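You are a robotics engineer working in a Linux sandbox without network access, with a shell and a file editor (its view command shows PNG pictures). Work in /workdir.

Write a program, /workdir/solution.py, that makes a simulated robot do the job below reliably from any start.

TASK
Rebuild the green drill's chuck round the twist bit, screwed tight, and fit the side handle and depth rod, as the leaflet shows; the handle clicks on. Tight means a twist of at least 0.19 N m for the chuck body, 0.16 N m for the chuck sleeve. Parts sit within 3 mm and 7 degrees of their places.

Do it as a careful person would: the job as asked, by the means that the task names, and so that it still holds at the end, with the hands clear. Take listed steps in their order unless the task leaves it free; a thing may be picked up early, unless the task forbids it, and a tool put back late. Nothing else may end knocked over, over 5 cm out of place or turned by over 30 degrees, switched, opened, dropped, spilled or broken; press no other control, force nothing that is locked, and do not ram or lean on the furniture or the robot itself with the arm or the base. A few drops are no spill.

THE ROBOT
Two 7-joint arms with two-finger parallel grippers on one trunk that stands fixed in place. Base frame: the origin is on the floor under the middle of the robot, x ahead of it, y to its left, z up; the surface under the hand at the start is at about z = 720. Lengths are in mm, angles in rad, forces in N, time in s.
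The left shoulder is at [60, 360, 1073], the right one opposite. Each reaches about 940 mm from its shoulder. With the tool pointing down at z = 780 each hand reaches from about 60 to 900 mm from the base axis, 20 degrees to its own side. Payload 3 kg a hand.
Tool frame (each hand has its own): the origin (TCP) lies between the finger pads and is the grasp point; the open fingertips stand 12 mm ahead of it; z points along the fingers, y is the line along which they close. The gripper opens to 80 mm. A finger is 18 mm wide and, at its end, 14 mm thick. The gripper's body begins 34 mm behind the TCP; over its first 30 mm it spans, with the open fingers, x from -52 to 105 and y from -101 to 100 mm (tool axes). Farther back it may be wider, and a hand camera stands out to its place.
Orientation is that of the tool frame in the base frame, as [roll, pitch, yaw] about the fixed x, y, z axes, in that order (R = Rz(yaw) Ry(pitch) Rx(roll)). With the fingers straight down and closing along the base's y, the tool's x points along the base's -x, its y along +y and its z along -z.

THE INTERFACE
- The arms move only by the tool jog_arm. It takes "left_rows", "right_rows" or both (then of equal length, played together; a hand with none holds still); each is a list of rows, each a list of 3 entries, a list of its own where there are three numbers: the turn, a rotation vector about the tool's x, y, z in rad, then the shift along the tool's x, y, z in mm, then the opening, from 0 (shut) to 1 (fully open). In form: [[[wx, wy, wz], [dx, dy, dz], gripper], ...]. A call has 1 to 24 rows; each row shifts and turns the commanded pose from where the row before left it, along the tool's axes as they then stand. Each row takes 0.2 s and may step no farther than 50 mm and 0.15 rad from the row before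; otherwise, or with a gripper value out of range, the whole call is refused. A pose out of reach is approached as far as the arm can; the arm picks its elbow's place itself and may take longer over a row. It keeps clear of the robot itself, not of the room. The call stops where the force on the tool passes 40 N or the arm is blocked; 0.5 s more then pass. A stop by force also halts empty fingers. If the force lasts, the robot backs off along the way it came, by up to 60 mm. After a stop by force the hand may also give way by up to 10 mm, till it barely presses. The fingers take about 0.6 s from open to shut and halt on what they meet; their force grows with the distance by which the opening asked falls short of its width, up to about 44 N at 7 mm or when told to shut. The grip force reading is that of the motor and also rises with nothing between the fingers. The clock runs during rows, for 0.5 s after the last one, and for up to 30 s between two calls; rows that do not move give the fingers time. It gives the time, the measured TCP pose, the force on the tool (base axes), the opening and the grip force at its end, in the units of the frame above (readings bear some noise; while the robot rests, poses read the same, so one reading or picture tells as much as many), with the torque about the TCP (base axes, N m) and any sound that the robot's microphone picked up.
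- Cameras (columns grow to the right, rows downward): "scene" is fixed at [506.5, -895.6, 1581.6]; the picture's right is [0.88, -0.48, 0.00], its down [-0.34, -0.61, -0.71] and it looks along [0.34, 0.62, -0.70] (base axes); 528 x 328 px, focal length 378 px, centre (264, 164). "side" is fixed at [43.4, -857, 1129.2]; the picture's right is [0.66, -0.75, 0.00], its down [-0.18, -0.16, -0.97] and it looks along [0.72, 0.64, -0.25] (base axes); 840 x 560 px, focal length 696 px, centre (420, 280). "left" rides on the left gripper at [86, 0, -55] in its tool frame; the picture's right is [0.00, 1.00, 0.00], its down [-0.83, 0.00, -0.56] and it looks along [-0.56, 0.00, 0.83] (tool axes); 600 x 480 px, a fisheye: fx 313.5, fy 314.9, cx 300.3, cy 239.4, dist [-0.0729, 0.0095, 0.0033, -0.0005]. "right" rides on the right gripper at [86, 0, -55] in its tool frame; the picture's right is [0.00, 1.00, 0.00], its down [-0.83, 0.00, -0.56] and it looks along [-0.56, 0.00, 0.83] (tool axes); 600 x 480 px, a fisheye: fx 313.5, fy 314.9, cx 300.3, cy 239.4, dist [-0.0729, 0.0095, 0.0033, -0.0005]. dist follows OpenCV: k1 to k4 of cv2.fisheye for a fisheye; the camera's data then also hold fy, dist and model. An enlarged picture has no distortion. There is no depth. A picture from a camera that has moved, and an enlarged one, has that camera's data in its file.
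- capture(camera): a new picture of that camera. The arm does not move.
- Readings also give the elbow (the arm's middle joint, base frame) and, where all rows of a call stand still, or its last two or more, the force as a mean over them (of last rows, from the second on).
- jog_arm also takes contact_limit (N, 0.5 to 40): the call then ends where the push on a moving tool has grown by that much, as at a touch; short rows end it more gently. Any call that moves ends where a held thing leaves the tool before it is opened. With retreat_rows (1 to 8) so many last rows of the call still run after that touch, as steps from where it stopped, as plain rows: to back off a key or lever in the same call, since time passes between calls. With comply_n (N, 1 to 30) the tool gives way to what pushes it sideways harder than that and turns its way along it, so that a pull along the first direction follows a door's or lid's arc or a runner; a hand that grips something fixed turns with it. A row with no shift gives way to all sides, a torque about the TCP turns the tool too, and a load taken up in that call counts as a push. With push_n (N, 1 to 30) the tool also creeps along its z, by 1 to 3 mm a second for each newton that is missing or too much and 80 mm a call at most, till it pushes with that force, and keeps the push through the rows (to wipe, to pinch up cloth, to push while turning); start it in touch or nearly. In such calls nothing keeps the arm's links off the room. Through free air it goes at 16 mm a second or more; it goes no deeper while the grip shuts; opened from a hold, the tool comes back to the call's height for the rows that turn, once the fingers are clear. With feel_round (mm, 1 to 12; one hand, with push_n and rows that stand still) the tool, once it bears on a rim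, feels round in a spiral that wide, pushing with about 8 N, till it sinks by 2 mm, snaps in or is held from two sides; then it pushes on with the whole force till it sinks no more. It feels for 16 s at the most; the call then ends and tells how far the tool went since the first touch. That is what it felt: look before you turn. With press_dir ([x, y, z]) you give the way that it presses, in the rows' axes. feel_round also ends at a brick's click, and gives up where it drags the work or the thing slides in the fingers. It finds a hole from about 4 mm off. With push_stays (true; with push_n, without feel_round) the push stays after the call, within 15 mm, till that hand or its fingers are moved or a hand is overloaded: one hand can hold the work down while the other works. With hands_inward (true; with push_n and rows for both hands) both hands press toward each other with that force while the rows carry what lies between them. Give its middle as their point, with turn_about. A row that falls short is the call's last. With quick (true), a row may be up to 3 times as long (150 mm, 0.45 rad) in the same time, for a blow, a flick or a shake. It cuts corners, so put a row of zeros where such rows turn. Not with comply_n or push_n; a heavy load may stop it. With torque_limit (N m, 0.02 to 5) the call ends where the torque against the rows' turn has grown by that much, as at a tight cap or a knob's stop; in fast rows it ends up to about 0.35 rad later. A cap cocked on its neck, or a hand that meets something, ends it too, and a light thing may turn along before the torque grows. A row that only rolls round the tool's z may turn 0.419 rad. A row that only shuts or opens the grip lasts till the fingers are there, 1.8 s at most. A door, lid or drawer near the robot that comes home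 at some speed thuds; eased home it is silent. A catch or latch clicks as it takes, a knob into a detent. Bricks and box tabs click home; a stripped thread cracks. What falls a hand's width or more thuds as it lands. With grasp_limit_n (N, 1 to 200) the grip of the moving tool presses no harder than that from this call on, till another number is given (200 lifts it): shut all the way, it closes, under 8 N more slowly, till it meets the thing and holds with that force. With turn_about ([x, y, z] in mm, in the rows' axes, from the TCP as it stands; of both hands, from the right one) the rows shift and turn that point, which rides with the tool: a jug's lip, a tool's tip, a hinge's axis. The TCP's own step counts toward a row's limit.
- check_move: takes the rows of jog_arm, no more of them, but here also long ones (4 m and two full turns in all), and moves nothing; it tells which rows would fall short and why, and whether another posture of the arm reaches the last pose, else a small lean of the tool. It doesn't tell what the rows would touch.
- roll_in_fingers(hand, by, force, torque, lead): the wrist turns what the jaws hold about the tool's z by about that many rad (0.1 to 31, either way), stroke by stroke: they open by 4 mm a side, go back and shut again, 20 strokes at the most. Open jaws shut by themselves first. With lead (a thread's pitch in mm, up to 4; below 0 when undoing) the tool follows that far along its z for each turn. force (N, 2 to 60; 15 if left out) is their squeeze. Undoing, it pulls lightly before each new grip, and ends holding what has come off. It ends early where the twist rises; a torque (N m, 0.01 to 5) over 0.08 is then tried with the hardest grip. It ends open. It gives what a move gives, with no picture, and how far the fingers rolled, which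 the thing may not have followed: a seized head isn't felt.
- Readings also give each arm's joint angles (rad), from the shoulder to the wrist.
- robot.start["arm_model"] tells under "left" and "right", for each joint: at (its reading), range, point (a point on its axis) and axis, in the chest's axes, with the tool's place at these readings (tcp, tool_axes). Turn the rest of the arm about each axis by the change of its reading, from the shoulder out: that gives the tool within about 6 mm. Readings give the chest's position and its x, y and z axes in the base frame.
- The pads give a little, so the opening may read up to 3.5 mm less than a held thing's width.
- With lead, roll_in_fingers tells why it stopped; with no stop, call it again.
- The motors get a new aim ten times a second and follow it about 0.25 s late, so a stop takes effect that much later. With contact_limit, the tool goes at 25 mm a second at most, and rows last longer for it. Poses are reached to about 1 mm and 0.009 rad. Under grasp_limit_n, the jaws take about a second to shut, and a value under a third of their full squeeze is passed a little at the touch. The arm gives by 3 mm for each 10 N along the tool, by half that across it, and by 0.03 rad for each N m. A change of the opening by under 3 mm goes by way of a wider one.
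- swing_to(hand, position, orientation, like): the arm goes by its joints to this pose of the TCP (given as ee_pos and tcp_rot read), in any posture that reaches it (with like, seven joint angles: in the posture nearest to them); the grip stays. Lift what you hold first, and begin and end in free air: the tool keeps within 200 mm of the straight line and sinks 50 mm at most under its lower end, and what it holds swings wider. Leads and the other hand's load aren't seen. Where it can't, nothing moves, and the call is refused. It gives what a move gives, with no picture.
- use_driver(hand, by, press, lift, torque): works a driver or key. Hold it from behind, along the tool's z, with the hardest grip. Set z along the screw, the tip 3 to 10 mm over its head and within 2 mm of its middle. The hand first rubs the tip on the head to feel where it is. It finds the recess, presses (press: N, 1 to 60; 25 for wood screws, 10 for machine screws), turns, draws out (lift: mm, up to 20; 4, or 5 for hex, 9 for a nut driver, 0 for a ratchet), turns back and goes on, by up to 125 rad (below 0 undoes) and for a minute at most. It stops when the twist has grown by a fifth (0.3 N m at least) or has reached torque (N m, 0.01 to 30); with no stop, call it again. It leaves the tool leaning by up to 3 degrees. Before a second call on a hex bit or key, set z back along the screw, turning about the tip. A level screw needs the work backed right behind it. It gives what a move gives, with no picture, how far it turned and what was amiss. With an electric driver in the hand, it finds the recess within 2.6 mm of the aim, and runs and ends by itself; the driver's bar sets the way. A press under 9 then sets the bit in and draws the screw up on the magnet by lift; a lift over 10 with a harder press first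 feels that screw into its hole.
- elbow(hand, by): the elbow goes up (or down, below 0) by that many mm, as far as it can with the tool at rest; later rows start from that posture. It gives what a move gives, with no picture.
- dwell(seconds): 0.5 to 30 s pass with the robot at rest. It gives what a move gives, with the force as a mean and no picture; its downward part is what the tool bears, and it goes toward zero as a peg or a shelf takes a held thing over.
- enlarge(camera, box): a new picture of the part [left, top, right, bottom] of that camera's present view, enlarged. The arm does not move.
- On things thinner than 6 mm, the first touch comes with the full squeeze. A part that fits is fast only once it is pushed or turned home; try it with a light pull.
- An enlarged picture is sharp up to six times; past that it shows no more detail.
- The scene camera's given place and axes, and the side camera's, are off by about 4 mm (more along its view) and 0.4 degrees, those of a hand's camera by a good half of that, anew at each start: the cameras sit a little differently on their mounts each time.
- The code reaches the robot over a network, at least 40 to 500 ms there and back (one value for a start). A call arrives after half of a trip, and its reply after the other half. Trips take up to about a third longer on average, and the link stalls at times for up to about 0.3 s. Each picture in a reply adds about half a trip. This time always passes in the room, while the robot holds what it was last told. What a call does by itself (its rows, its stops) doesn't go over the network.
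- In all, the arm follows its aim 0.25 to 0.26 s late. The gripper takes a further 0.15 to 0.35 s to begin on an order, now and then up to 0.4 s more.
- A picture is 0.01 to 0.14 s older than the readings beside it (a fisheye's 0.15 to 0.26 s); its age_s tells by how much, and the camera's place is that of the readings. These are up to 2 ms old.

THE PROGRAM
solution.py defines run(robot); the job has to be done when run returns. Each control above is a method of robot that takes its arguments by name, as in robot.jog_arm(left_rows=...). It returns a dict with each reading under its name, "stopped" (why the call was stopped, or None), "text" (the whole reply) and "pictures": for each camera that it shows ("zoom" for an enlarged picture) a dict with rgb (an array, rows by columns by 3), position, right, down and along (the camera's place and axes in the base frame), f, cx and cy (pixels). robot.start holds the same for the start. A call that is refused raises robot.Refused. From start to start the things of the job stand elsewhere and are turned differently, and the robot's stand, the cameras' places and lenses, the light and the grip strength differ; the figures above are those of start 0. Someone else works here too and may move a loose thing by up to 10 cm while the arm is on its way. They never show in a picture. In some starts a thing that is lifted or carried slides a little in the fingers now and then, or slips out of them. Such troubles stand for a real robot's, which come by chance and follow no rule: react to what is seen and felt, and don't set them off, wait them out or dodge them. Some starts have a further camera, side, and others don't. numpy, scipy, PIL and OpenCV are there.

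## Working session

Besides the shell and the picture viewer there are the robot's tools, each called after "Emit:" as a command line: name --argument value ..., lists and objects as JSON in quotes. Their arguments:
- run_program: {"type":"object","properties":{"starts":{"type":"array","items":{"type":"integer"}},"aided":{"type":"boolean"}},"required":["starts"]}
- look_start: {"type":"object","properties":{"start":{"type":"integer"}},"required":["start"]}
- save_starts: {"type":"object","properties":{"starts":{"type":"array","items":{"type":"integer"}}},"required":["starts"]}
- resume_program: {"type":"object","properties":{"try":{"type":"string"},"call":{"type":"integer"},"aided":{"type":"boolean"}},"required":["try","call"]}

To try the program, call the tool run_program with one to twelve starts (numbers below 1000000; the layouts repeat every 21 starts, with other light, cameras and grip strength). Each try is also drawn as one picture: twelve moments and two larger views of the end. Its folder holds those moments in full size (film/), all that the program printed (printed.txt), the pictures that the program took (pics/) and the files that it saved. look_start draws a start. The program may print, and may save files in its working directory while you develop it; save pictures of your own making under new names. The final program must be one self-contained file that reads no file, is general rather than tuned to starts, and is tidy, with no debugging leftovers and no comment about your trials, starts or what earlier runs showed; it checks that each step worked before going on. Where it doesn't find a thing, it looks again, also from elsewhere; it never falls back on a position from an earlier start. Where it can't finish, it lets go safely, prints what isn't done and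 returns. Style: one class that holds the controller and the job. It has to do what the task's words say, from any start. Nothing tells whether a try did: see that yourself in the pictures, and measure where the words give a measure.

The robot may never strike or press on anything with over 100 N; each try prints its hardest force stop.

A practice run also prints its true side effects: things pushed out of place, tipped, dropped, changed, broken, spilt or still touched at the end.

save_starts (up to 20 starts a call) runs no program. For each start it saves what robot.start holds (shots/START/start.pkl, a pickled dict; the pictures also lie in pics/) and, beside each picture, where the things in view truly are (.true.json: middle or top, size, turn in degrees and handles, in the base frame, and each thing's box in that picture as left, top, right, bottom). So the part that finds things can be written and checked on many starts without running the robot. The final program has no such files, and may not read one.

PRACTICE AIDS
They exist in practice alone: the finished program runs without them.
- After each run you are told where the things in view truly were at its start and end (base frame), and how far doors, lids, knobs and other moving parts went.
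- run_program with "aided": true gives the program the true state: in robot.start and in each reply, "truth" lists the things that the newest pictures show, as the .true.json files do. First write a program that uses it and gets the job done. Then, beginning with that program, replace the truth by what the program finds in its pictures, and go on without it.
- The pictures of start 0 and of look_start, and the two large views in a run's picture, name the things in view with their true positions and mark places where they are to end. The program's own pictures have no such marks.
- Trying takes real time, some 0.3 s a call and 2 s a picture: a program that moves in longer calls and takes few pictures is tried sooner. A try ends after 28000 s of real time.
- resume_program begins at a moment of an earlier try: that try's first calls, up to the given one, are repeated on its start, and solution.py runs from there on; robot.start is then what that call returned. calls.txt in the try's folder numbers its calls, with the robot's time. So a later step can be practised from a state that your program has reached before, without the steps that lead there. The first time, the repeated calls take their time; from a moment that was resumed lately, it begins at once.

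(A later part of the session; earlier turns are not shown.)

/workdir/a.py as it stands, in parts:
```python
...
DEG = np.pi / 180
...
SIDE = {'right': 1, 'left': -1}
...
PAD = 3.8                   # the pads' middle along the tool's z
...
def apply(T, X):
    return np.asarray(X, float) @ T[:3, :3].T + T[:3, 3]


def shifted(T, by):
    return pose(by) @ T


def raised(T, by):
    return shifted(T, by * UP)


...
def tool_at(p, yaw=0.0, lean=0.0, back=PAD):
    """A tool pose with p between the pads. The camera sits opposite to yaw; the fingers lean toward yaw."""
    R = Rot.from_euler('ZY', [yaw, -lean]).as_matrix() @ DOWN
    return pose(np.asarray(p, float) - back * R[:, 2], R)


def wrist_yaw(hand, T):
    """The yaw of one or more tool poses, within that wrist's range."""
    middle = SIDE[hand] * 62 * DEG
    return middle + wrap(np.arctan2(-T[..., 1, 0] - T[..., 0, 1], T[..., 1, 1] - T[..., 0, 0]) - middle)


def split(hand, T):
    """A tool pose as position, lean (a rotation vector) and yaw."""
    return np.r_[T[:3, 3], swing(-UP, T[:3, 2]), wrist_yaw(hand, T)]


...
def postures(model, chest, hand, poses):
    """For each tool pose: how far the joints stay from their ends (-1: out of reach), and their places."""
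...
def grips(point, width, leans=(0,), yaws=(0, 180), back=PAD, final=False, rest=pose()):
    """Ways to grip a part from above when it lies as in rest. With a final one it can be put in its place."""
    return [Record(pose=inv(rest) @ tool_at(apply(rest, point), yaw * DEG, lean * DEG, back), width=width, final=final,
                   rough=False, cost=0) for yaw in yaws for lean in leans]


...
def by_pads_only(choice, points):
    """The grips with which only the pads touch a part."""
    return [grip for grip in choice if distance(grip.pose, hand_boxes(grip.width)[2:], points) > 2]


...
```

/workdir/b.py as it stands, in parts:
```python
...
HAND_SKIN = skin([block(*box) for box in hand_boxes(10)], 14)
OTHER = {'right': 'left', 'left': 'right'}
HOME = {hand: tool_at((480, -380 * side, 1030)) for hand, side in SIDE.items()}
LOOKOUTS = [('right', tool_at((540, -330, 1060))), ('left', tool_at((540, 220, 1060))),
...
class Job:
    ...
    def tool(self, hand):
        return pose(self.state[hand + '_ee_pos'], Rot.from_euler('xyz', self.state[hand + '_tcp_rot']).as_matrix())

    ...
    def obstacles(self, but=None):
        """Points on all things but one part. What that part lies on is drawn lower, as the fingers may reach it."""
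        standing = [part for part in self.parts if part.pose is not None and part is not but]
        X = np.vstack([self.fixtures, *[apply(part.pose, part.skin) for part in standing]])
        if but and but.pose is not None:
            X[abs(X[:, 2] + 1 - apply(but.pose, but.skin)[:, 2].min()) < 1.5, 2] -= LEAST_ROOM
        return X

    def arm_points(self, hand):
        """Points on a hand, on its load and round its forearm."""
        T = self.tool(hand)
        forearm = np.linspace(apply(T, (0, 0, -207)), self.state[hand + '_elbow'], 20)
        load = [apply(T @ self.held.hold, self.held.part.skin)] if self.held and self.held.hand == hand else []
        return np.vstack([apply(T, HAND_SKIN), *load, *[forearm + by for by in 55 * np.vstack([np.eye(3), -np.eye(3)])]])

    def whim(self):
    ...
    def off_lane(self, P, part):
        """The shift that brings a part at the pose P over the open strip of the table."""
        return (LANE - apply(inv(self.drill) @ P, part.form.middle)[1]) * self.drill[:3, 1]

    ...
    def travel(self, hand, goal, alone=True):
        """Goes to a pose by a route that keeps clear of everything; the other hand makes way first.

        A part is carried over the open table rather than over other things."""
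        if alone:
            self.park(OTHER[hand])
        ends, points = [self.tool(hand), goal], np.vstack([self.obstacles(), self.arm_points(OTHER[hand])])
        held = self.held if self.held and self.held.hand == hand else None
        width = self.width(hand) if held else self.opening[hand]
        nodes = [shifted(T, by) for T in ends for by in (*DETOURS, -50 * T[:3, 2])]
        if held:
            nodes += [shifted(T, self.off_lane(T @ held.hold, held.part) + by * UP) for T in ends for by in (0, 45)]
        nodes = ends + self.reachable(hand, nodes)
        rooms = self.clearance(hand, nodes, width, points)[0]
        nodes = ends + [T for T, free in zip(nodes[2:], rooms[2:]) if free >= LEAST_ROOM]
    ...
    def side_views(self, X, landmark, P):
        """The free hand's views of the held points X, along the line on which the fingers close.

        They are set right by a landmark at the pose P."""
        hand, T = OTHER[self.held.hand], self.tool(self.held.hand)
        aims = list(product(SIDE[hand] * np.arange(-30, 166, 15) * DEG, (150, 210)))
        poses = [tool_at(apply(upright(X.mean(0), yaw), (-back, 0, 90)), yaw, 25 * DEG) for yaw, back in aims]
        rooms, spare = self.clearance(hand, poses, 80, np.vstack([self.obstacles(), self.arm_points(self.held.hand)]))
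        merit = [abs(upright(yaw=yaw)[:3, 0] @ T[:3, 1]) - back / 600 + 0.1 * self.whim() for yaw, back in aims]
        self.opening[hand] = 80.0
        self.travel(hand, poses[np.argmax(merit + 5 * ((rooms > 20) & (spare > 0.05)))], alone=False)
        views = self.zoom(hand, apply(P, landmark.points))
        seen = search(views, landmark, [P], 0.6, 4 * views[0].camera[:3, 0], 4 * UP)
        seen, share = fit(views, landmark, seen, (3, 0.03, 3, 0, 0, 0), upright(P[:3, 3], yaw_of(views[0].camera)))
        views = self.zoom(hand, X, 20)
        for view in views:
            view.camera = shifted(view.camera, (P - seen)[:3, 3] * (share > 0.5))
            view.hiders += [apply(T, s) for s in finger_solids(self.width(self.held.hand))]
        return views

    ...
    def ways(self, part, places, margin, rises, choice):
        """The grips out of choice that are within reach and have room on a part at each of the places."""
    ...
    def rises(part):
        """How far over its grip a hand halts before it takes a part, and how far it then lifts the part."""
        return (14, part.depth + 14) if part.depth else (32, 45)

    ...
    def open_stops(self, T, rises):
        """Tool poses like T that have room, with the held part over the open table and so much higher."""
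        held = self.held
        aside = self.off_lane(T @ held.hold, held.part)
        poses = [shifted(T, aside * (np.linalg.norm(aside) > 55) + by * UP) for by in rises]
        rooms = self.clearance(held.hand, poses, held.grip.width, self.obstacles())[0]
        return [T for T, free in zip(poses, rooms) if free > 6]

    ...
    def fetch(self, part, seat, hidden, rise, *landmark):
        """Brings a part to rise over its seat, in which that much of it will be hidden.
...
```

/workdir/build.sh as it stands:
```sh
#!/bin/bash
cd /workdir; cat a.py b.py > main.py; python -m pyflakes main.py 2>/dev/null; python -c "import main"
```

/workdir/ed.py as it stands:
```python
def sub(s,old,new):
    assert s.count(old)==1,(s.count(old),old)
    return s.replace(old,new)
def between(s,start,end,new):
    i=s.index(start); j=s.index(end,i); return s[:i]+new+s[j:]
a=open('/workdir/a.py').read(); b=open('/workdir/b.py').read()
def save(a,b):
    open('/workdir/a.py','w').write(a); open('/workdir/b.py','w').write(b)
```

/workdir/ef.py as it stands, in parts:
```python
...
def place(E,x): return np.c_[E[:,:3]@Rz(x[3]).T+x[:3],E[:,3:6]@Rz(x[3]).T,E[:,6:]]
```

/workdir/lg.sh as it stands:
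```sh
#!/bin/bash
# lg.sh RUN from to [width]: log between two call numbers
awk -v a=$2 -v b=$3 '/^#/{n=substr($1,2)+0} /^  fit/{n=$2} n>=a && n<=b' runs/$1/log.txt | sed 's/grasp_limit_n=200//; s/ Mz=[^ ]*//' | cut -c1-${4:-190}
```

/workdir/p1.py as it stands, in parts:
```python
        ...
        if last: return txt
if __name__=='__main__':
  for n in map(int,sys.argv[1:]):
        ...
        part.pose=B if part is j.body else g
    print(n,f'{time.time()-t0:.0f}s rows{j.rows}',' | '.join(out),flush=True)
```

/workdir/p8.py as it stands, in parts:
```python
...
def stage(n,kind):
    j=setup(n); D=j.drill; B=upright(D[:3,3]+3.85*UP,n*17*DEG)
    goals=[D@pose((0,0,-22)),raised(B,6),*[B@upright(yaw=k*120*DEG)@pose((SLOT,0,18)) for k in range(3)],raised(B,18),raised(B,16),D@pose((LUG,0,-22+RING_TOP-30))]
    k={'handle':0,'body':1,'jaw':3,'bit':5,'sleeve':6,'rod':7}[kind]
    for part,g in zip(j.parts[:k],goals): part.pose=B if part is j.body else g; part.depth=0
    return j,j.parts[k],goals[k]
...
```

```bash
cd /workdir; cp a.py old/a_c11.py; cp b.py old/b_c11.py; cat p1.py; cat > q1.py <<'E'
# kinematic dry run of fetch for a kind: q1.py kind layouts reps
from p8 import *
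def fake(j,rng):
    def setp(hand,T):
        j.state[hand+'_ee_pos']=(T[:3,3]+rng.normal(0,.7,3)).tolist()
        j.state[hand+'_tcp_rot']=(Rot.from_rotvec(rng.normal(0,.005,3))*Rot.from_matrix(T[:3,:3])).as_euler('xyz').tolist()
        j.state[hand+'_elbow']=j.postures(hand,[T])[1][0,3].tolist()
    j.rows=0; j.minspare=9
    def play(hand,poses,**o):
        if j.held: j.rows+=len(poses); j.minspare=min(j.minspare,j.postures(hand,poses)[0].min())
        setp(hand,poses[-1])
    j.play=play
    def grip(hand,w,s=200):
        j.opening[hand]=w; j.state[hand+'_width']=max(w,j.want); return j.state[hand+'_width']
    j.grip=grip; j.check_hold=lambda *a:None; j.unwind=lambda h:None; j.measure=lambda hand,form,P,*a,**k:(P,1.0)
    j.settle=lambda hand,T,*a:setp(hand,T)
    take0=j.take
    def take(part,way,end,last): j.want=way.grip.width; j.txt+=f" {way.hand[0]}{[g is way.grip for g in part.grips].index(True)}({way.cost:.2f},{end.cost:.2f})"; take0(part,way,end,last)
    j.take=take; j.txt=''
    for h in SIDE: setp(h,HOME[h])
if __name__=='__main__':
  rng=np.random.default_rng(1)
  for kind in sys.argv[1].split(','):
   for n in eval(sys.argv[2]):
    for r in range(int(sys.argv[3])):
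        j,part,g=stage(n,kind); fake(j,rng); t0=time.time()
        try: j.fetch(part,g,0,{'sleeve':104,'body':23}.get(kind,45),*([1,1] if part.thin else [])); e=''
        except RuntimeError as x: e='FAIL '+str(x)
        print(n,kind,j.txt,'rows',j.rows,'spare%.2f'%j.minspare,e,f'{time.time()-t0:.0f}s',flush=True)
E
python q1.py rod "range(21)" 1
```

```text
# offline planner test on all layouts
import pickle,json,glob,time,sys
from dev import *
LEAF={0:(932,-462,-88),1:(974,-264,-97),2:(968,-440,-93),3:(888,-409,-90),4:(962,-430,-104),5:(968,-458,-79),6:(967,-513,-99),7:(961,-274,-96),8:(1005,-288,-92),9:(901,-393,-105),10:(864,-381,-100),11:(952,-420,-85),12:(1035,-435,-90),13:(900,-285,-100),14:(944,-317,-99),15:(884,-285,-85),16:(882,-368,-102),17:(998,-392,-89),18:(965,-390,-104),19:(959,-380,-75),20:(964,-232,-100)}
def setup(n):
    st=pickle.load(open(f'shots/{n%20}/start.pkl','rb')); j=Job(Record(start=st))
    tr={t['name']:t for t in json.load(open(f'shots/{n%20}/pics/000_scene.true.json'))['things']}
    if n==20: tr={'side handle':dict(centre=(822,76),yaw=13),'chuck body':dict(centre=(700,-173)),'chuck sleeve':dict(centre=(591,-185))}
    off=100 if n in(1,7,8,9,15,17,20) else 50 if n in (4,13,19) else 0
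    drill=j.drill=upright((780,-130+off,940),-90*DEG); rack=j.rack=upright((800,130+off,754),-90*DEG); leaflet=upright((*LEAF[n][:2],720),LEAF[n][2]*DEG)
    j.bulk = [apply(drill, s) for s in DRILL_BULK] + [apply(rack, BURR), apply(leaflet, LEAFLET_BULK)]
    boards = [apply(drill, PLATE) - 3 * UP, apply(rack, RACK_BULK) - 3 * UP]
    j.fixtures = np.vstack([skin(j.bulk[:-1] + boards, 6), skin(j.bulk[-1:], 12) - 12 * leaflet[:3, 1]])
    for part, hole in zip([*j.jaws, j.bit, j.rod], HOLES): part.pose, part.depth = rack @ pose(hole), -hole[2]
    t=tr['side handle']; j.handle.pose=upright((*t['centre'][:2],720),t['yaw']*DEG)@pose((45.3,0,0))
    j.body.pose=upright((*tr['chuck body']['centre'][:2],720)); j.sleeve.pose=upright((*tr['chuck sleeve']['centre'][:2],720))
    def play(hand,poses,**o):
        T=poses[-1]; j.state[hand+'_ee_pos']=T[:3,3]; j.state[hand+'_tcp_rot']=Rot.from_matrix(T[:3,:3]).as_euler('xyz'); j.rows+=len(poses)
        r=j.clearance(hand,poses,j.width(hand),j.obstacles())[0]; j.minroom=min(j.minroom,r.min())
        if r.min()<2: print('   low',hand,len(poses),r.argmin(),r.min(),split(hand,poses[r.argmin()]))
    j.play=play; j.rows=0; j.minroom=99
    for h in SIDE: play(h,[HOME[h]])
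    j.check_hold=lambda *a: None
    return j
def sim(j,part,goal,rise,hands=None):
    txt=''
    for _ in range(6):
        r=j.plan(part,goal)
        if r is None:
            t0=time.time(); sh=j.way_out(part); t1=time.time(); h,T=j.fingertip_on(part,sh); free,sp=j.clearance(h,[shifted(T,k*sh) for k in (0,.15,.3,.6,1)],80,j.obstacles(part))
            txt+=f" DRAG {h} {sh.round()} {np.round(split(h,T)/([1]*3+[DEG]*4))} free{free} spare{sp} {t1-t0:.0f}s {time.time()-t1:.0f}s"
            if free[0]<1 or not sh.any(): raise RuntimeError(txt)
            j.opening[h]=j.state[h+'_width']=80; j.travel(h,raised(T,25)); j.play(h,[raised(shifted(T,sh),25)]); part.pose=shifted(part.pose,sh); continue
        w,e,last=r; h=w.hand
        a=split(h,w.place@w.grip.pose); b=split(h,e.place@w.grip.pose)
        j.minroom=99; j.opening[h]=min(80,w.grip.width+22); j.state[h+'_width']=j.opening[h]
        j.travel(h,raised(w.place@w.grip.pose,j.rises(part)[0])); d=part.depth; part.pose=None; part.depth=0
        j.held=Record(hand=h,part=part,grip=w.grip,hold=inv(w.grip.pose),place=e.place,last_leg=last); j.state[h+'_width']=w.grip.width
        j.play(h,[raised(w.place@w.grip.pose,d+14 if d else 45)]); j.hover(rise if last else 45,*([1] if part is j.bit or part is j.rod else []))
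        j.held=None; part.pose=e.place; j.opening[h]=j.state[h+'_width']=min(80,w.grip.width+16); j.play(h,[j.within_reach(h,raised(e.place@w.grip.pose,25))])
        txt+=f" {h[0]}{([g is w.grip for g in part.grips]+[True]).index(True)}({a[6]/DEG:.0f}>{b[6]/DEG:.0f} c{w.cost:.1f},{e.cost:.1f} r{j.minroom:.0f})"
        if last: return txt
if __name__=='__main__':
  for n in map(int,sys.argv[1:]):
    j=setup(n); D=j.drill; B=upright(D[:3,3]+3.85*UP,n*17*DEG); t0=time.time(); out=[]
    goals=[(D@pose((0,0,-22)),52,None),(raised(B,5.5),23,j.stroke(185,-88)),*[(B@upright(yaw=k*120*DEG)@pose((SLOT,0,18)),42,None) for k in range(3)],(raised(B,18),46,None),(raised(B,16),104,j.stroke(192,117)),(D@pose((LUG,0,-22+RING_TOP-30)),45,None)]
    for part,(g,r,hs) in zip(j.parts,goals):
        try:
            if not os.environ.get('ONLY') or os.environ['ONLY'] in part.name: out.append(part.name.split()[1]+sim(j,part,g,r,hs))
        except RuntimeError as e: out.append('FAIL '+str(e)); j.held=None; [j.play(h,[HOME[h]]) for h in SIDE]
        part.pose=B if part is j.body else g
    print(n,f'{time.time()-t0:.0f}s rows{j.rows}',' | '.join(out),flush=True)
0 rod  l2(0.62,0.89) rows 11 spare0.75 FAIL the left hand has no free way 3s
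1 rod  l0(0.44,0.58) rows 50 spare0.54  2s
2 rod  l2(0.62,0.89) rows 11 spare0.76 FAIL the left hand has no free way 3s
3 rod  l2(0.62,0.89) rows 11 spare0.77 FAIL the left hand has no free way 3s
4 rod  l0(0.44,0.74) rows 46 spare0.38  2s
5 rod  l2(0.62,0.89) rows 11 spare0.77 FAIL the left hand has no free way 3s
6 rod  l2(0.62,0.89) rows 11 spare0.77 FAIL the left hand has no free way 3s
7 rod  l0(0.44,0.58) rows 49 spare0.54  2s
8 rod  l0(0.44,0.58) rows 49 spare0.54  2s
9 rod  l0(0.44,0.57) rows 49 spare0.54  2s
10 rod  l2(0.62,0.88) rows 11 spare0.76 FAIL the left hand has no free way 3s
11 rod  l2(0.62,0.89) rows 11 spare0.77 FAIL the left hand has no free way 3s
12 rod  l2(0.62,0.89) rows 11 spare0.77 FAIL the left hand has no free way 3s
13 rod  l0(0.44,0.74) rows 47 spare0.35  2s
14 rod  l2(0.62,0.89) rows 11 spare0.74 FAIL the left hand has no free way 3s
15 rod  l0(0.44,0.57) rows 50 spare0.54  2s
16 rod  l2(0.62,0.89) rows 11 spare0.79 FAIL the left hand has no free way 3s
17 rod  l0(0.44,0.58) rows 49 spare0.55  2s
18 rod  l2(0.62,0.89) rows 11 spare0.77 FAIL the left hand has no free way 3s
19 rod  l0(0.44,0.72) rows 47 spare0.37  2s
20 rod  l0(0.44,0.57) rows 47 spare0.55  2s
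```

```bash
cd /workdir; cat > q2.py <<'E'
from q1 import *
j,part,g=stage(0,'rod'); fake(j,np.random.default_rng(0))
for back in (PAD,6,8):
 for z in (114,117):
  for lean in (30,38,42,45,48,52):
    G=grips((0,0,z),6,[lean],[0],back,True)
    ok=bool(by_pads_only(G,part.skin))
    ends=j.ways(part,[g],10,(6,18),G); picks=j.ways(part,[part.pose],22,(0,*j.rises(part)),G)
    t=''
    for h in SIDE:
        e=min([w for w in ends if w.hand==h],key=lambda w:w.cost,default=None); p=min([w for w in picks if w.hand==h],key=lambda w:w.cost,default=None)
        if e:
            T=e.place@G[0].pose; S=shifted(raised(T,45),j.off_lane(g,part))
            t+=f" {h[0]} pick{p and round(p.cost,2)} end{e.cost:.2f} yaw{wrist_yaw(h,T)/DEG:.0f} spare seat/hover/stop {j.postures(h,[T,raised(T,45),S])[0]}"
    print(back,z,lean,ok,t)
E
python q2.py; diff <(grep -n "rod = grips" old/a_c10.py) <(grep -n "rod = grips" a.py); grep -h "plan depth rod" runs/03[0-6]_*/log.txt | awk '{print $4,$6}' | sort | uniq -c
```

```text
3.8 114 30 True  r pickNone end0.37 yaw70 spare seat/hover/stop [1.09 1.03 0.94]
3.8 114 38 True  r pickNone end0.45 yaw70 spare seat/hover/stop [1.14 1.1  0.9 ]
3.8 114 42 True  r pickNone end0.49 yaw70 spare seat/hover/stop [1.17 1.13 0.89] l pick0.49 end1.36 yaw0 spare seat/hover/stop [0.29 0.18 0.88]
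3.8 114 45 True  r pickNone end0.53 yaw70 spare seat/hover/stop [1.18 1.15 0.88] l pick0.53 end1.20 yaw0 spare seat/hover/stop [0.38 0.3  0.82]
3.8 114 48 True  r pickNone end0.57 yaw70 spare seat/hover/stop [1.19 1.16 0.87] l pick0.57 end1.09 yaw0 spare seat/hover/stop [0.44 0.38 0.76]
3.8 114 52 True  r pickNone end0.62 yaw70 spare seat/hover/stop [1.17 1.18 0.86] l pick0.62 end0.89 yaw10 spare seat/hover/stop [0.27 0.18 0.56]
3.8 117 30 True  r pickNone end0.37 yaw70 spare seat/hover/stop [1.08 1.03 0.95]
3.8 117 38 True  r pickNone end0.45 yaw70 spare seat/hover/stop [1.14 1.1  0.91]
3.8 117 42 True  r pickNone end0.49 yaw70 spare seat/hover/stop [1.16 1.13 0.89] l pick0.49 end1.35 yaw0 spare seat/hover/stop [0.29 0.17 0.89]
3.8 117 45 True  r pickNone end0.53 yaw70 spare seat/hover/stop [1.18 1.14 0.88] l pick0.53 end1.19 yaw0 spare seat/hover/stop [0.37 0.29 0.83]
3.8 117 48 True  r pickNone end0.57 yaw70 spare seat/hover/stop [1.19 1.16 0.87] l pick0.57 end1.08 yaw0 spare seat/hover/stop [0.44 0.38 0.77]
3.8 117 52 True  r pickNone end0.62 yaw70 spare seat/hover/stop [1.18 1.18 0.86] l pick0.62 end0.89 yaw10 spare seat/hover/stop [0.27 0.17 0.56]
6 114 30 True  r pickNone end0.37 yaw70 spare seat/hover/stop [1.09 1.03 0.94]
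6 114 38 True  r pickNone end0.44 yaw70 spare seat/hover/stop [1.15 1.1  0.9 ]
6 114 42 True  r pickNone end0.48 yaw70 spare seat/hover/stop [1.17 1.13 0.89] l pick0.49 end1.09 yaw0 spare seat/hover/stop [0.31 0.2  0.88]
6 114 45 True  r pickNone end0.52 yaw70 spare seat/hover/stop [1.18 1.15 0.88] l pick0.53 end0.99 yaw0 spare seat/hover/stop [0.39 0.32 0.82]
6 114 48 True  r pickNone end0.56 yaw70 spare seat/hover/stop [1.2  1.17 0.87] l pick0.57 end0.93 yaw0 spare seat/hover/stop [0.45 0.39 0.76]
6 114 52 True  r pickNone end0.61 yaw70 spare seat/hover/stop [1.18 1.18 0.86] l pick0.62 end0.85 yaw10 spare seat/hover/stop [0.3  0.23 0.56]
6 117 30 True  r pickNone end0.37 yaw70 spare seat/hover/stop [1.08 1.03 0.95]
6 117 38 True  r pickNone end0.44 yaw70 spare seat/hover/stop [1.14 1.1  0.9 ]
6 117 42 True  r pickNone end0.48 yaw70 spare seat/hover/stop [1.17 1.13 0.89] l pick0.49 end1.13 yaw0 spare seat/hover/stop [0.3  0.19 0.88]
6 117 45 True  r pickNone end0.52 yaw70 spare seat/hover/stop [1.18 1.15 0.88] l pick0.53 end1.01 yaw0 spare seat/hover/stop [0.39 0.31 0.83]
6 117 48 True  r pickNone end0.56 yaw70 spare seat/hover/stop [1.2  1.16 0.87] l pick0.57 end0.94 yaw0 spare seat/hover/stop [0.45 0.39 0.77]
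6 117 52 True  r pickNone end0.61 yaw70 spare seat/hover/stop [1.18 1.18 0.86] l pick0.62 end0.85 yaw10 spare seat/hover/stop [0.3  0.22 0.56]
8 114 30 True  r pickNone end0.36 yaw70 spare seat/hover/stop [1.09 1.03 0.94]
8 114 38 True  r pickNone end0.44 yaw70 spare seat/hover/stop [1.15 1.1  0.9 ]
8 114 42 True  r pickNone end0.48 yaw70 spare seat/hover/stop [1.17 1.13 0.89] l pick0.49 end0.99 yaw0 spare seat/hover/stop [0.32 0.22 0.88]
8 114 45 True  r pickNone end0.52 yaw70 spare seat/hover/stop [1.19 1.15 0.88] l pick0.53 end0.89 yaw0 spare seat/hover/stop [0.4  0.33 0.82]
8 114 48 True  r pickNone end0.55 yaw70 spare seat/hover/stop [1.2  1.17 0.87] l pick0.57 end0.84 yaw0 spare seat/hover/stop [0.46 0.41 0.76]
8 114 52 True  r pickNone end0.61 yaw70 spare seat/hover/stop [1.18 1.19 0.86] l pick0.62 end0.81 yaw10 spare seat/hover/stop [0.31 0.24 0.56]
8 117 30 True  r pickNone end0.36 yaw70 spare seat/hover/stop [1.08 1.03 0.95]
8 117 38 True  r pickNone end0.44 yaw70 spare seat/hover/stop [1.14 1.1  0.9 ]
8 117 42 True  r pickNone end0.48 yaw70 spare seat/hover/stop [1.17 1.13 0.89] l pick0.49 end0.98 yaw0 spare seat/hover/stop [0.32 0.21 0.88]
8 117 45 True  r pickNone end0.52 yaw70 spare seat/hover/stop [1.18 1.15 0.88] l pick0.53 end0.88 yaw0 spare seat/hover/stop [0.4  0.32 0.82]
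8 117 48 True  r pickNone end0.55 yaw70 spare seat/hover/stop [1.2  1.16 0.87] l pick0.57 end0.84 yaw0 spare seat/hover/stop [0.46 0.4  0.76]
8 117 52 True  r pickNone end0.61 yaw70 spare seat/hover/stop [1.18 1.18 0.86] l pick0.62 end0.82 yaw10 spare seat/hover/stop [0.31 0.23 0.56]
1c1
< 739:    rod = grips((0, 0, 114), 6, (38, 45, 52), [0], final=True) + low_grips(rod_rest, (0, 0, 106), 6, final=True)
---
> 744:    rod = grips((0, 0, 114), 6, (38, 45, 52), [0], final=True) + low_grips(rod_rest, (0, 0, 106), 6, final=True)
      5 left 0
     23 left 3
      1 left 4
      1 left 7
      1 left 8
      5 right 3
      1 right 4
      2 right 5
      1 right 7
      3 right 9
```

```bash
cd /workdir; cat > q3.py <<'E'
from q1 import *
j,part,g=stage(0,'rod'); fake(j,np.random.default_rng(0))
print(np.array(j.robot.start['arm_model']['left']['range']).T)
for lean in (52,45):
  print('lean',lean)
  for z in (884,960,1067):
    for yaw in (-60,-25,10):
        print(z,yaw,[j.postures('left',[tool_at((x,y,z),yaw*DEG,lean*DEG) for y in (72,0,-90,-172)])[0] for x in (655,740,825)])
E
python q3.py | sed 's/array//g'
```

```text
[[-2.86 -1.73 -2.86  0.1  -2.86 -0.58 -3.65]
 [ 2.86  1.73  2.86  3.04  2.86  3.12  2.08]]
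lean 52
884 -60 [([0.73, 0.27, 0.28, 0.33]), ([0.72, 0.63, 0.53, 0.56]), ([ 0.78,  0.74,  0.58, -1.  ])]
884 -25 [([-1.  ,  0.  ,  0.14,  0.31]), ([0.07, 0.14, 0.28, 0.45]), ([ 0.26,  0.33,  0.48, -1.  ])]
884 10 [([-1.  , -1.  ,  0.15,  0.36]), ([-1.  ,  0.19,  0.46,  0.57]), ([ 0.58,  0.71,  0.45, -1.  ])]
960 -60 [([ 0.79,  0.67, -1.  ,  0.42]), ([0.78, 0.68, 0.59, 0.64]), ([ 0.84,  0.81,  0.64, -1.  ])]
960 -25 [([0.06, 0.13, 0.25, 0.4 ]), ([0.19, 0.25, 0.37, 0.53]), ([0.36, 0.42, 0.56, 0.24])]
960 10 [([-1.  ,  0.09,  0.27,  0.45]), ([0.24, 0.4 , 0.58, 0.62]), ([ 0.67,  0.79,  0.51, -1.  ])]
1067 -60 [([0.89, 0.78, 0.64, 0.61]), ([0.91, 0.81, 0.76, 0.8 ]), ([ 0.99,  0.87,  0.61, -1.  ])]
1067 -25 [([0.3 , 0.35, 0.46, 0.59]), ([0.4 , 0.45, 0.55, 0.69]), ([0.54, 0.59, 0.72, 0.23])]
1067 10 [([0.31, 0.37, 0.49, 0.56]), ([0.58, 0.65, 0.7 , 0.56]), ([ 0.83,  0.87,  0.46, -1.  ])]
lean 45
884 -60 [([0.64, 0.56, 0.42, 0.48]), ([0.66, 0.6 , 0.62, 0.7 ]), ([ 0.84,  0.82,  0.51, -1.  ])]
884 -25 [([0.1 , 0.17, 0.31, 0.46]), ([0.25, 0.32, 0.45, 0.61]), ([ 0.44,  0.51,  0.63, -1.  ])]
884 10 [([0.  , 0.22, 0.47, 0.52]), ([0.54, 0.7 , 0.67, 0.52]), ([ 0.69,  0.82,  0.36, -1.  ])]
960 -60 [([0.74, 0.63, 0.54, 0.59]), ([0.77, 0.72, 0.73, 0.79]), ([ 0.94,  0.85,  0.57, -1.  ])]
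960 -25 [([0.25, 0.31, 0.43, 0.57]), ([0.38, 0.43, 0.55, 0.7 ]), ([ 0.54,  0.61,  0.69, -1.  ])]
960 10 [([0.28, 0.4 , 0.54, 0.58]), ([0.7 , 0.74, 0.73, 0.55]), ([ 0.79,  0.85,  0.42, -1.  ])]
1067 -60 [([0.89, 0.82, 0.76, 0.78]), ([0.97, 0.92, 0.91, 0.77]), ([ 0.93,  0.8 ,  0.5 , -1.  ])]
1067 -25 [([0.49, 0.54, 0.64, 0.76]), ([0.59, 0.64, 0.74, 0.82]), ([ 0.73,  0.79,  0.65, -1.  ])]
1067 10 [([0.59, 0.61, 0.64, 0.69]), ([0.86, 0.84, 0.83, 0.45]), ([ 0.97,  0.79,  0.3 , -1.  ])]
```

```bash
cd /workdir; cat > q3.py <<'E'
from q1 import *
j,part,g=stage(0,'rod'); fake(j,np.random.default_rng(0))
c0=j.clearance; cnt=[0]
def c1(hand,poses,*a,**k):
    r=c0(hand,poses,*a,**k)
    if j.held and sys._getframe(1).f_code.co_name=='cost' and cnt[0]<14:
        cnt[0]+=1
        f=lambda T:np.round(split(hand,T)/([1]*3+[DEG]*4)).astype(int)
        bad=np.flatnonzero(r[0]<1)
        print(f(poses[0]),f(poses[-1]),len(poses),'bad',bad,r[0][bad],[f(poses[i]) for i in bad[:1]])
    if j.held and sys._getframe(1).f_code.co_name=='travel': print('nodes',r[0])
    return r
j.clearance=c1
try: j.fetch(part,g,0,45,1,1)
except RuntimeError as e: print(e)
E
python q3.py | sed 's/array//g'
```

```text
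nodes [16.89  0.   25.   25.   25.   16.93 22.16 25.   25.   25.   25.    0.61 25.   25.    0.    0.    0.   25.   25.    0.   22.16 25.    0.    0.61]
[673  62 892 -43 -27   0 -57] [ 652 -170 1067    9  -51    0   10] 23 bad [ 0 22] [-1.  0.] [([673,  62, 892, -43, -27,   0, -57])]
[810  73 884 -45 -26   0 -60] [673  73 884 -45 -26   0 -60] 11 bad [] [] []
[654  62 892 -43 -27   0 -57] [ 652 -170 1067    9  -51    0   10] 23 bad [22] [0.] [([ 652, -170, 1067,    9,  -51,    0,   10])]
[810  73 884 -45 -26   0 -60] [654  73 884 -45 -26   0 -60] 13 bad [] [] []
[810  73 887 -45 -26   0 -60] [654  73 929 -45 -26   0 -60] 13 bad [] [] []
[654  62 935 -43 -27   0 -57] [ 652 -170 1067    9  -51    0   10] 23 bad [ 2 22] [-1.  0.] [([653,  41, 947, -38, -29,   0, -51])]
[813  73 892 -45 -26   0 -60] [ 673   73 1014  -45  -26    0  -60] 15 bad [] [] []
[ 673   62 1016  -43  -27    0  -57] [ 652 -170 1067    9  -51    0   10] 23 bad [22] [0.] [([ 652, -170, 1067,    9,  -51,    0,   10])]
[817  63 891 -43 -27   0 -57] [ 652 -170 1067    9  -51    0   10] 25 bad [ 4  5  6  7  8 24] [0. 0. 0. 0. 0. 0.] [([789,  24, 920, -34, -31,   0, -46])]
[ 652 -170 1184    9  -51    0   10] [ 652 -170 1067    9  -51    0   10] 10 bad [7 8 9] [0. 0. 0.] [([ 652, -170, 1093,    9,  -51,    0,   10])]
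[654  63 939 -43 -27   0 -57] [ 652 -170 1197    9  -51    0   10] 26 bad [3 4] [-1. -1.] [([653,  35, 970, -37, -30,   0, -49])]
[655  73 942 -45 -26   0 -60] [ 673   73 1154  -45  -26    0  -60] 17 bad [] [] []
[ 673   62 1150  -43  -27    0  -57] [ 652 -170 1067    9  -51    0   10] 23 bad [22] [0.] [([ 652, -170, 1067,    9,  -51,    0,   10])]
[ 652 -170 1294    9  -51    0   10] [ 652 -170 1067    9  -51    0   10] 18 bad [15 16 17] [0. 0. 0.] [([ 652, -170, 1094,    9,  -51,    0,   10])]
the left hand has no free way
```

```bash
cd /workdir; python - <<'E'
from ed import *
b=sub(b,"tool_at((480, -380 * side, 1030))","tool_at((480, -420 * side, 1030))")
b=sub(b,'''    def arm_points(self, hand):
        """Points on a hand, on its load and round its forearm."""
        T = self.tool(hand)
        forearm = np.linspace(apply(T, (0, 0, -207)), self.state[hand + '_elbow'], 20)
        load = [apply(T @ self.held.hold, self.held.part.skin)] if self.held and self.held.hand == hand else []
        return np.vstack([apply(T, HAND_SKIN), *load, *[forearm + by for by in 55 * np.vstack([np.eye(3), -np.eye(3)])]])
''','''    def surroundings(self, hand):
        """Points on all that a hand may meet: the things, the other hand, its load and its forearm."""
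        other = OTHER[hand]
        T = self.tool(other)
        forearm = np.linspace(apply(T, (0, 0, -207)), self.state[other + '_elbow'], 20)
        forearm = [forearm + by for by in 55 * np.vstack([np.eye(3), -np.eye(3)])]
        load = [apply(T @ self.held.hold, self.held.part.skin)] if self.held and self.held.hand == other else []
        return np.vstack([self.obstacles(), apply(T, HAND_SKIN), *load, *forearm])
''')
b=sub(b,"np.vstack([self.obstacles(), self.arm_points(OTHER[hand])])","self.surroundings(hand)")
b=sub(b,"np.vstack([self.obstacles(), self.arm_points(self.held.hand)])","self.surroundings(hand)")
b=sub(b,"held.grip.width, self.obstacles())[0]","held.grip.width, self.surroundings(held.hand))[0]")
save(a,b)
E
./build.sh; grep -n arm_points *.py | head; python q1.py rod "(0,1,4)" 3;  python q1.py handle,body,jaw,bit,sleeve "(0,1,13)" 1
```

```text
ed1.py:69:        rooms, spare = self.clearance(hand, poses, 80, np.vstack([self.obstacles(), self.arm_points(self.held.hand)]))
ed1.py:91:b=sub(b,'''    def ground(self, X):''','''    def arm_points(self, hand):
ed1.py:104:b=sub(b,"ends, points = [self.tool(hand), goal], self.obstacles()\n","ends, points = [self.tool(hand), goal], np.vstack([self.obstacles(), self.arm_points(OTHER[hand])])\n")
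0 rod  l2(0.62,0.89) rows 51 spare0.18  3s
0 rod  l2(0.62,0.89) rows 50 spare0.22  3s
0 rod  l2(0.62,0.89) rows 49 spare-1.00  3s
1 rod  l0(0.44,0.58) rows 49 spare0.54  2s
1 rod  l0(0.44,0.58) rows 50 spare0.54  2s
1 rod  l0(0.44,0.58) rows 49 spare0.54  2s
4 rod  l0(0.44,0.74) rows 46 spare0.37  2s
4 rod  l0(0.44,0.74) rows 47 spare0.38  2s
4 rod  l0(0.44,0.74) rows 46 spare0.37  2s
0 handle  r1(0.72,0.46) rows 21 spare0.71  1s
1 handle  l11(0.56,1.93) r1(0.73,0.54) rows 80 spare0.29  2s
13 handle  r2(0.80,0.51) rows 52 spare0.48  2s
0 body  r0(0.42,0.22) rows 32 spare0.63  1s
1 body  r0(0.38,0.40) rows 28 spare0.17  1s
13 body  r0(0.39,0.25) rows 22 spare0.50  2s
0 jaw  l12(0.53,1.76) r8(0.43,0.80) rows 80 spare0.49  4s
1 jaw  l12(0.53,1.79) l8(0.43,0.81) rows 78 spare0.37  4s
13 jaw  l14(0.63,1.77) r4(0.45,0.86) rows 82 spare0.56  4s
0 bit  l0(0.41,0.40) rows 38 spare0.55  2s
1 bit  l0(0.41,0.36) rows 41 spare0.66  2s
13 bit  l0(0.41,0.37) rows 43 spare0.66  2s
0 sleeve  r0(1.13,0.80) rows 59 spare0.60  1s
1 sleeve  r0(1.13,0.81) rows 27 spare0.48  2s
13 sleeve  r0(1.15,0.80) rows 70 spare0.56  1s
```

```bash
cd /workdir; ./lg.sh 037_start96 371 470 170 | grep -v "refit_hold\|settle\|  fit .* recognise" | head -90
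```

```text
#371 t=827.8 fetch<fit_rod  left=11 p=[823.5 72.1 884.0] F=[0.0 1.1 0.3] w=5.3  
>>> 371 Trouble: the left hand has no free way.
>>> 371 Trouble: the left hand has no free way.
>>> 371 Trouble: the left hand has no free way.
#372 t=834.5 travel<carry  left=11 p=[598.7 45.2 883.8] F=[0.3 -0.1 -0.3] w=5.3 cpu3.6 
#376 t=840.0 set_down<put_aside  left=8 cl=4 p=[597.6 48.8 846.5] F=[-0.2 -1.2 -0.1] w=5.3  
#377 t=843.2 set_down<put_aside  left=16 cl=2 p=[597.6 49.0 838.9] F=[-0.6 0.0 0.6] w=5.3  stopped in row 12: CONTACT
#378 t=844.7 grip<let_go  left=1  p=[597.6 49.0 838.9] F=[-0.5 -0.1 0.4] w=28.2  
#379 t=846.3 lift<let_go  left=4 p=[597.3 49.0 869.9] F=[-0.5 -0.3 -0.3] w=28.2  
  plan depth rod right grip 0 at [597.  46. 837. -16. -34.   0. -24.] to [ 779. -172. 1023.   33.  -19.    0.   60.] True 0.60 0.54 cpu2.0
#380 t=854.1 travel<park  left=24 p=[481.0 376.8 1035.3] F=[0.8 0.2 -0.3] w=28.2 cpu2.1 
#381 t=855.1 travel<park  left=1 p=[479.8 378.6 1036.4] F=[-0.8 0.4 -0.3] w=28.2  
#382 t=856.8 unwind<park swing_to hand=left p=[480.4 380.0 1033.8] F=[-0.6 0.4 -0.8] w=28.2  
#383 t=861.3 travel<take  right=17 p=[595.4 45.2 869.2] F=[-0.2 -0.2 -0.5] w=28.4  
  fit 386 take ROD [599.47  38.86 720.01] yaw-24.4 tilt0.2 share=0.13 err[ 7.7 63.9 56.5] true yaw167.0 tilt93 z[713.0, 739.0]
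>>> 386 Trouble: the depth rod is not where it was.
#387 t=865.1 grip<back_off  right=1  p=[595.9 44.8 869.1] F=[0.3 0.1 -0.8] w=37.9  
#388 t=869.5 travel<park  right=17 p=[480.4 -379.5 1033.4] F=[-0.4 -0.8 -0.6] w=37.9  
#389 t=873.0 travel<look_over  left=13 p=[499.0 45.2 935.0] F=[0.9 -1.0 -0.1] w=0.0  
  fit 392 look_over ROD [653.66  16.31 719.99] yaw0.0 tilt0.0 share=0.04 err[61.7 41.3 56.5] true yaw167.0 tilt93 z[713.0, 739.0]
#393 t=879.8 travel<park  left=13 p=[481.3 379.0 1033.2] F=[0.1 0.1 0.3] w=0.0  
#394 t=883.8 travel<near_views  right=15 p=[588.7 -26.7 796.3] F=[1.2 -0.1 -0.3] w=79.9  
#398 t=890.8 travel<near_views  right=18 p=[590.9 -29.1 795.7] F=[-1.1 0.8 0.6] w=79.9  
  fit 400 <genexpr> ROD [597.89  37.38 729.53] yaw-95.8 tilt93.1 share=0.59 err[-0.4  0.3  0.1] true yaw167.0 tilt93 z[713.0, 739.0]
  plan depth rod right grip 7 at [587. -68. 733.   0.   0.   0.  84.] to [577. -18. 733.   0.   0.   0.  60.] False 2.67 6.88 cpu1.3
#401 t=896.4 travel<take  right=3 p=[588.4 -67.9 765.2] F=[0.0 1.2 0.8] w=27.7 cpu1.8 
  fit 403 take ROD [597.68  35.84 729.76] yaw-95.8 tilt93.1 share=0.53 err[-0.6 -1.2  0.3] true yaw167.0 tilt93 z[713.0, 739.0]
#406 t=902.4 take<fetch  right=6 cl=5 p=[587.0 -69.3 736.7] F=[0.1 0.7 -0.1] w=27.7  
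#407 t=904.9 take<fetch  right=8 cl=2 p=[586.1 -69.5 732.5] F=[-0.3 -0.9 0.6] w=27.7  stopped in row 8: CONTACT
#408 t=906.6 grip<take  right=1  p=[586.1 -69.5 732.5] F=[0.8 0.1 -0.4] w=5.0  
#409 t=908.5 fetch<fit_rod  right=5 p=[585.5 -70.2 777.3] F=[0.5 -0.1 -0.2] w=5.0  
#410 t=911.2 travel<carry  right=9 p=[578.8 -18.3 776.8] F=[-0.6 0.9 -0.3] w=5.0  
#413 t=915.8 set_down<fetch  right=8 cl=4 p=[576.2 -20.0 738.2] F=[0.0 0.1 -0.8] w=5.0  
#414 t=918.4 set_down<fetch  right=16 cl=2 p=[575.1 -20.8 732.3] F=[0.0 0.9 -0.2] w=5.0  stopped in row 9: CONTACT
#415 t=919.9 grip<let_go  right=1  p=[575.6 -19.7 732.5] F=[0.2 0.6 -0.9] w=27.8  
#416 t=921.5 lift<let_go  right=4 p=[575.5 -21.3 764.6] F=[-0.2 -0.4 -0.8] w=27.8  
  plan depth rod left grip 3 at [ 574.  -23.  735.   45.  -26.    0. -120.] to [ 769. -170. 1016.    0.  -41.    0.    0.] True 2.83 2.22 cpu0.6
#417 t=926.2 travel<park  right=16 p=[482.1 -380.2 1032.4] F=[-0.2 0.7 -0.1] w=27.8  
#418 t=932.1 travel<take  left=24 p=[554.6 59.7 823.1] F=[0.0 0.4 -0.9] w=28.1  
#419 t=934.9 travel<take  left=10 p=[573.1 -22.5 766.3] F=[-0.2 -0.1 0.0] w=28.1  
  fit 422 take ROD [631.57  72.21 730.04] yaw-120.4 tilt93.1 share=0.70 err[ 1.  -0.6  0.6] true yaw144.0 tilt93 z[713.0, 740.0]
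#425 t=941.6 take<fetch  left=6 cl=5 p=[576.1 -23.1 739.5] F=[0.1 0.5 -1.1] w=28.1  
#426 t=944.3 take<fetch  left=9 cl=2 p=[575.5 -22.8 734.4] F=[0.2 0.7 0.4] w=28.1  stopped in row 9: CONTACT
#427 t=945.7 grip<take  left=1  p=[575.5 -22.7 734.4] F=[0.0 -0.3 0.5] w=5.1  
#428 t=947.5 fetch<fit_rod  left=5 p=[576.6 -22.4 778.5] F=[0.8 0.3 0.3] w=5.1  
#429 t=953.6 travel<carry  left=24 p=[630.6 -143.6 879.7] F=[0.4 -0.3 -0.5] w=5.1  
#430 t=956.8 travel<carry  left=12 p=[644.3 -170.5 855.3] F=[0.7 -0.2 -0.3] w=5.1  
#431 t=961.2 travel<carry  left=8 p=[645.2 -170.3 1061.9] F=[-0.2 0.2 -0.1] w=5.1 cpu2.0 
#432 t=967.4 travel<side_views  right=24 p=[612.6 -330.3 1083.6] F=[0.0 -0.7 0.5] w=80.2  
#433 t=968.6 travel<side_views  right=8 p=[622.1 -329.0 1084.7] F=[-0.2 -0.3 -1.1] w=80.2  heard: thud | stopped in row 2: the held thing left the tool; the commanded pos
>>> 433 Trouble: the depth rod slipped out of the fingers.
#434 t=969.6 grip<back_off  right=1  p=[622.1 -329.0 1085.9] F=[0.7 0.4 0.0] w=80.2  
#435 t=971.0 grip<back_off  left=1  p=[645.1 -170.1 1062.2] F=[0.0 -0.1 0.7] w=10.0  
#436 t=976.0 travel<park  left=20 p=[479.5 379.6 1034.3] F=[0.2 -0.9 0.0] w=10.0  
#437 t=981.1 travel<look_over  right=21 p=[557.9 -169.4 933.2] F=[-0.4 -0.6 0.4] w=0.4  
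  fit 440 look_over ROD [ 627.2  -177.49  720.  ] yaw0.0 tilt0.0 share=0.18 err[-44.8  12.5  49.5] true yaw62.0 tilt80 z[715.0, 752.0]
#441 t=986.8 travel<near_views  right=7 p=[658.8 -184.9 793.6] F=[-0.3 -0.3 0.5] w=79.7  
#444 t=992.2 travel<near_views  right=13 p=[659.9 -184.1 797.2] F=[1.3 0.0 -0.4] w=79.7  
  fit 447 <genexpr> ROD [ 614.9  -165.84  729.92] yaw-18.9 tilt93.1 share=0.65 err[ 2.   4.  -6.5] true yaw62.0 tilt80 z[715.0, 752.0]
  plan depth rod right grip 9 at [ 674. -186.  733.    0.    0.    0.   -0.] to [599.  69. 733.   0.   0.   0.  79.] False 1.29 1.24 cpu4.9
#448 t=1003.4 travel<take  right=13 p=[674.1 -184.6 765.3] F=[0.9 0.5 0.4] w=28.0 cpu5.4 
  fit 451 take ROD [ 616.28 -164.48  729.74] yaw-22.1 tilt93.1 share=0.68 err[ 2.1  2.1 -6.7] true yaw62.0 tilt80 z[715.0, 752.0]
#455 t=1011.5 take<fetch  right=6 cl=5 p=[674.3 -188.2 736.6] F=[0.9 0.2 0.1] w=28.0  
#456 t=1014.2 take<fetch  right=8 cl=2 p=[673.1 -187.9 732.6] F=[-0.3 0.0 0.5] w=28.0  stopped in row 8: CONTACT
#457 t=1015.6 grip<take  right=1  p=[673.1 -187.9 732.6] F=[-0.3 0.3 0.9] w=4.6  
#458 t=1017.4 fetch<fit_rod  right=5 p=[673.5 -188.8 776.7] F=[-0.2 0.3 -0.1] w=4.6  
#459 t=1021.7 travel<carry  right=19 p=[606.4 34.5 777.5] F=[-0.3 0.9 -0.5] w=0.0  stopped in row 17: the held thing left the tool; the commanded pose is now the measured
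>>> 459 Trouble: the depth rod slipped out of the fingers.
#460 t=1023.5 grip<back_off  right=1  p=[606.9 33.3 777.9] F=[0.6 0.1 -0.1] w=10.0  
#461 t=1028.1 travel<park  right=18 p=[480.4 -381.1 1033.8] F=[-0.4 0.3 0.9] w=10.0  
#462 t=1031.7 travel<look_over  left=13 p=[505.7 33.6 935.1] F=[0.2 0.2 -0.4] w=0.3  
  fit 465 look_over ROD [655.25 -10.69 720.  ] yaw0.0 tilt0.0 share=0.07 err[40.3 41.3 56.5] true yaw134.0 tilt93 z[713.0, 740.0]
#466 t=1038.4 travel<park  left=13 p=[481.7 382.8 1032.2] F=[0.7 0.2 -0.6] w=0.3  
#467 t=1042.4 travel<near_views  right=15 p=[619.8 -45.0 796.4] F=[0.1 -0.2 0.2] w=80.0  
#470 t=1048.9 travel<near_views  right=18 p=[620.6 -47.8 794.4] F=[-0.3 0.4 -0.4] w=80.0  
```

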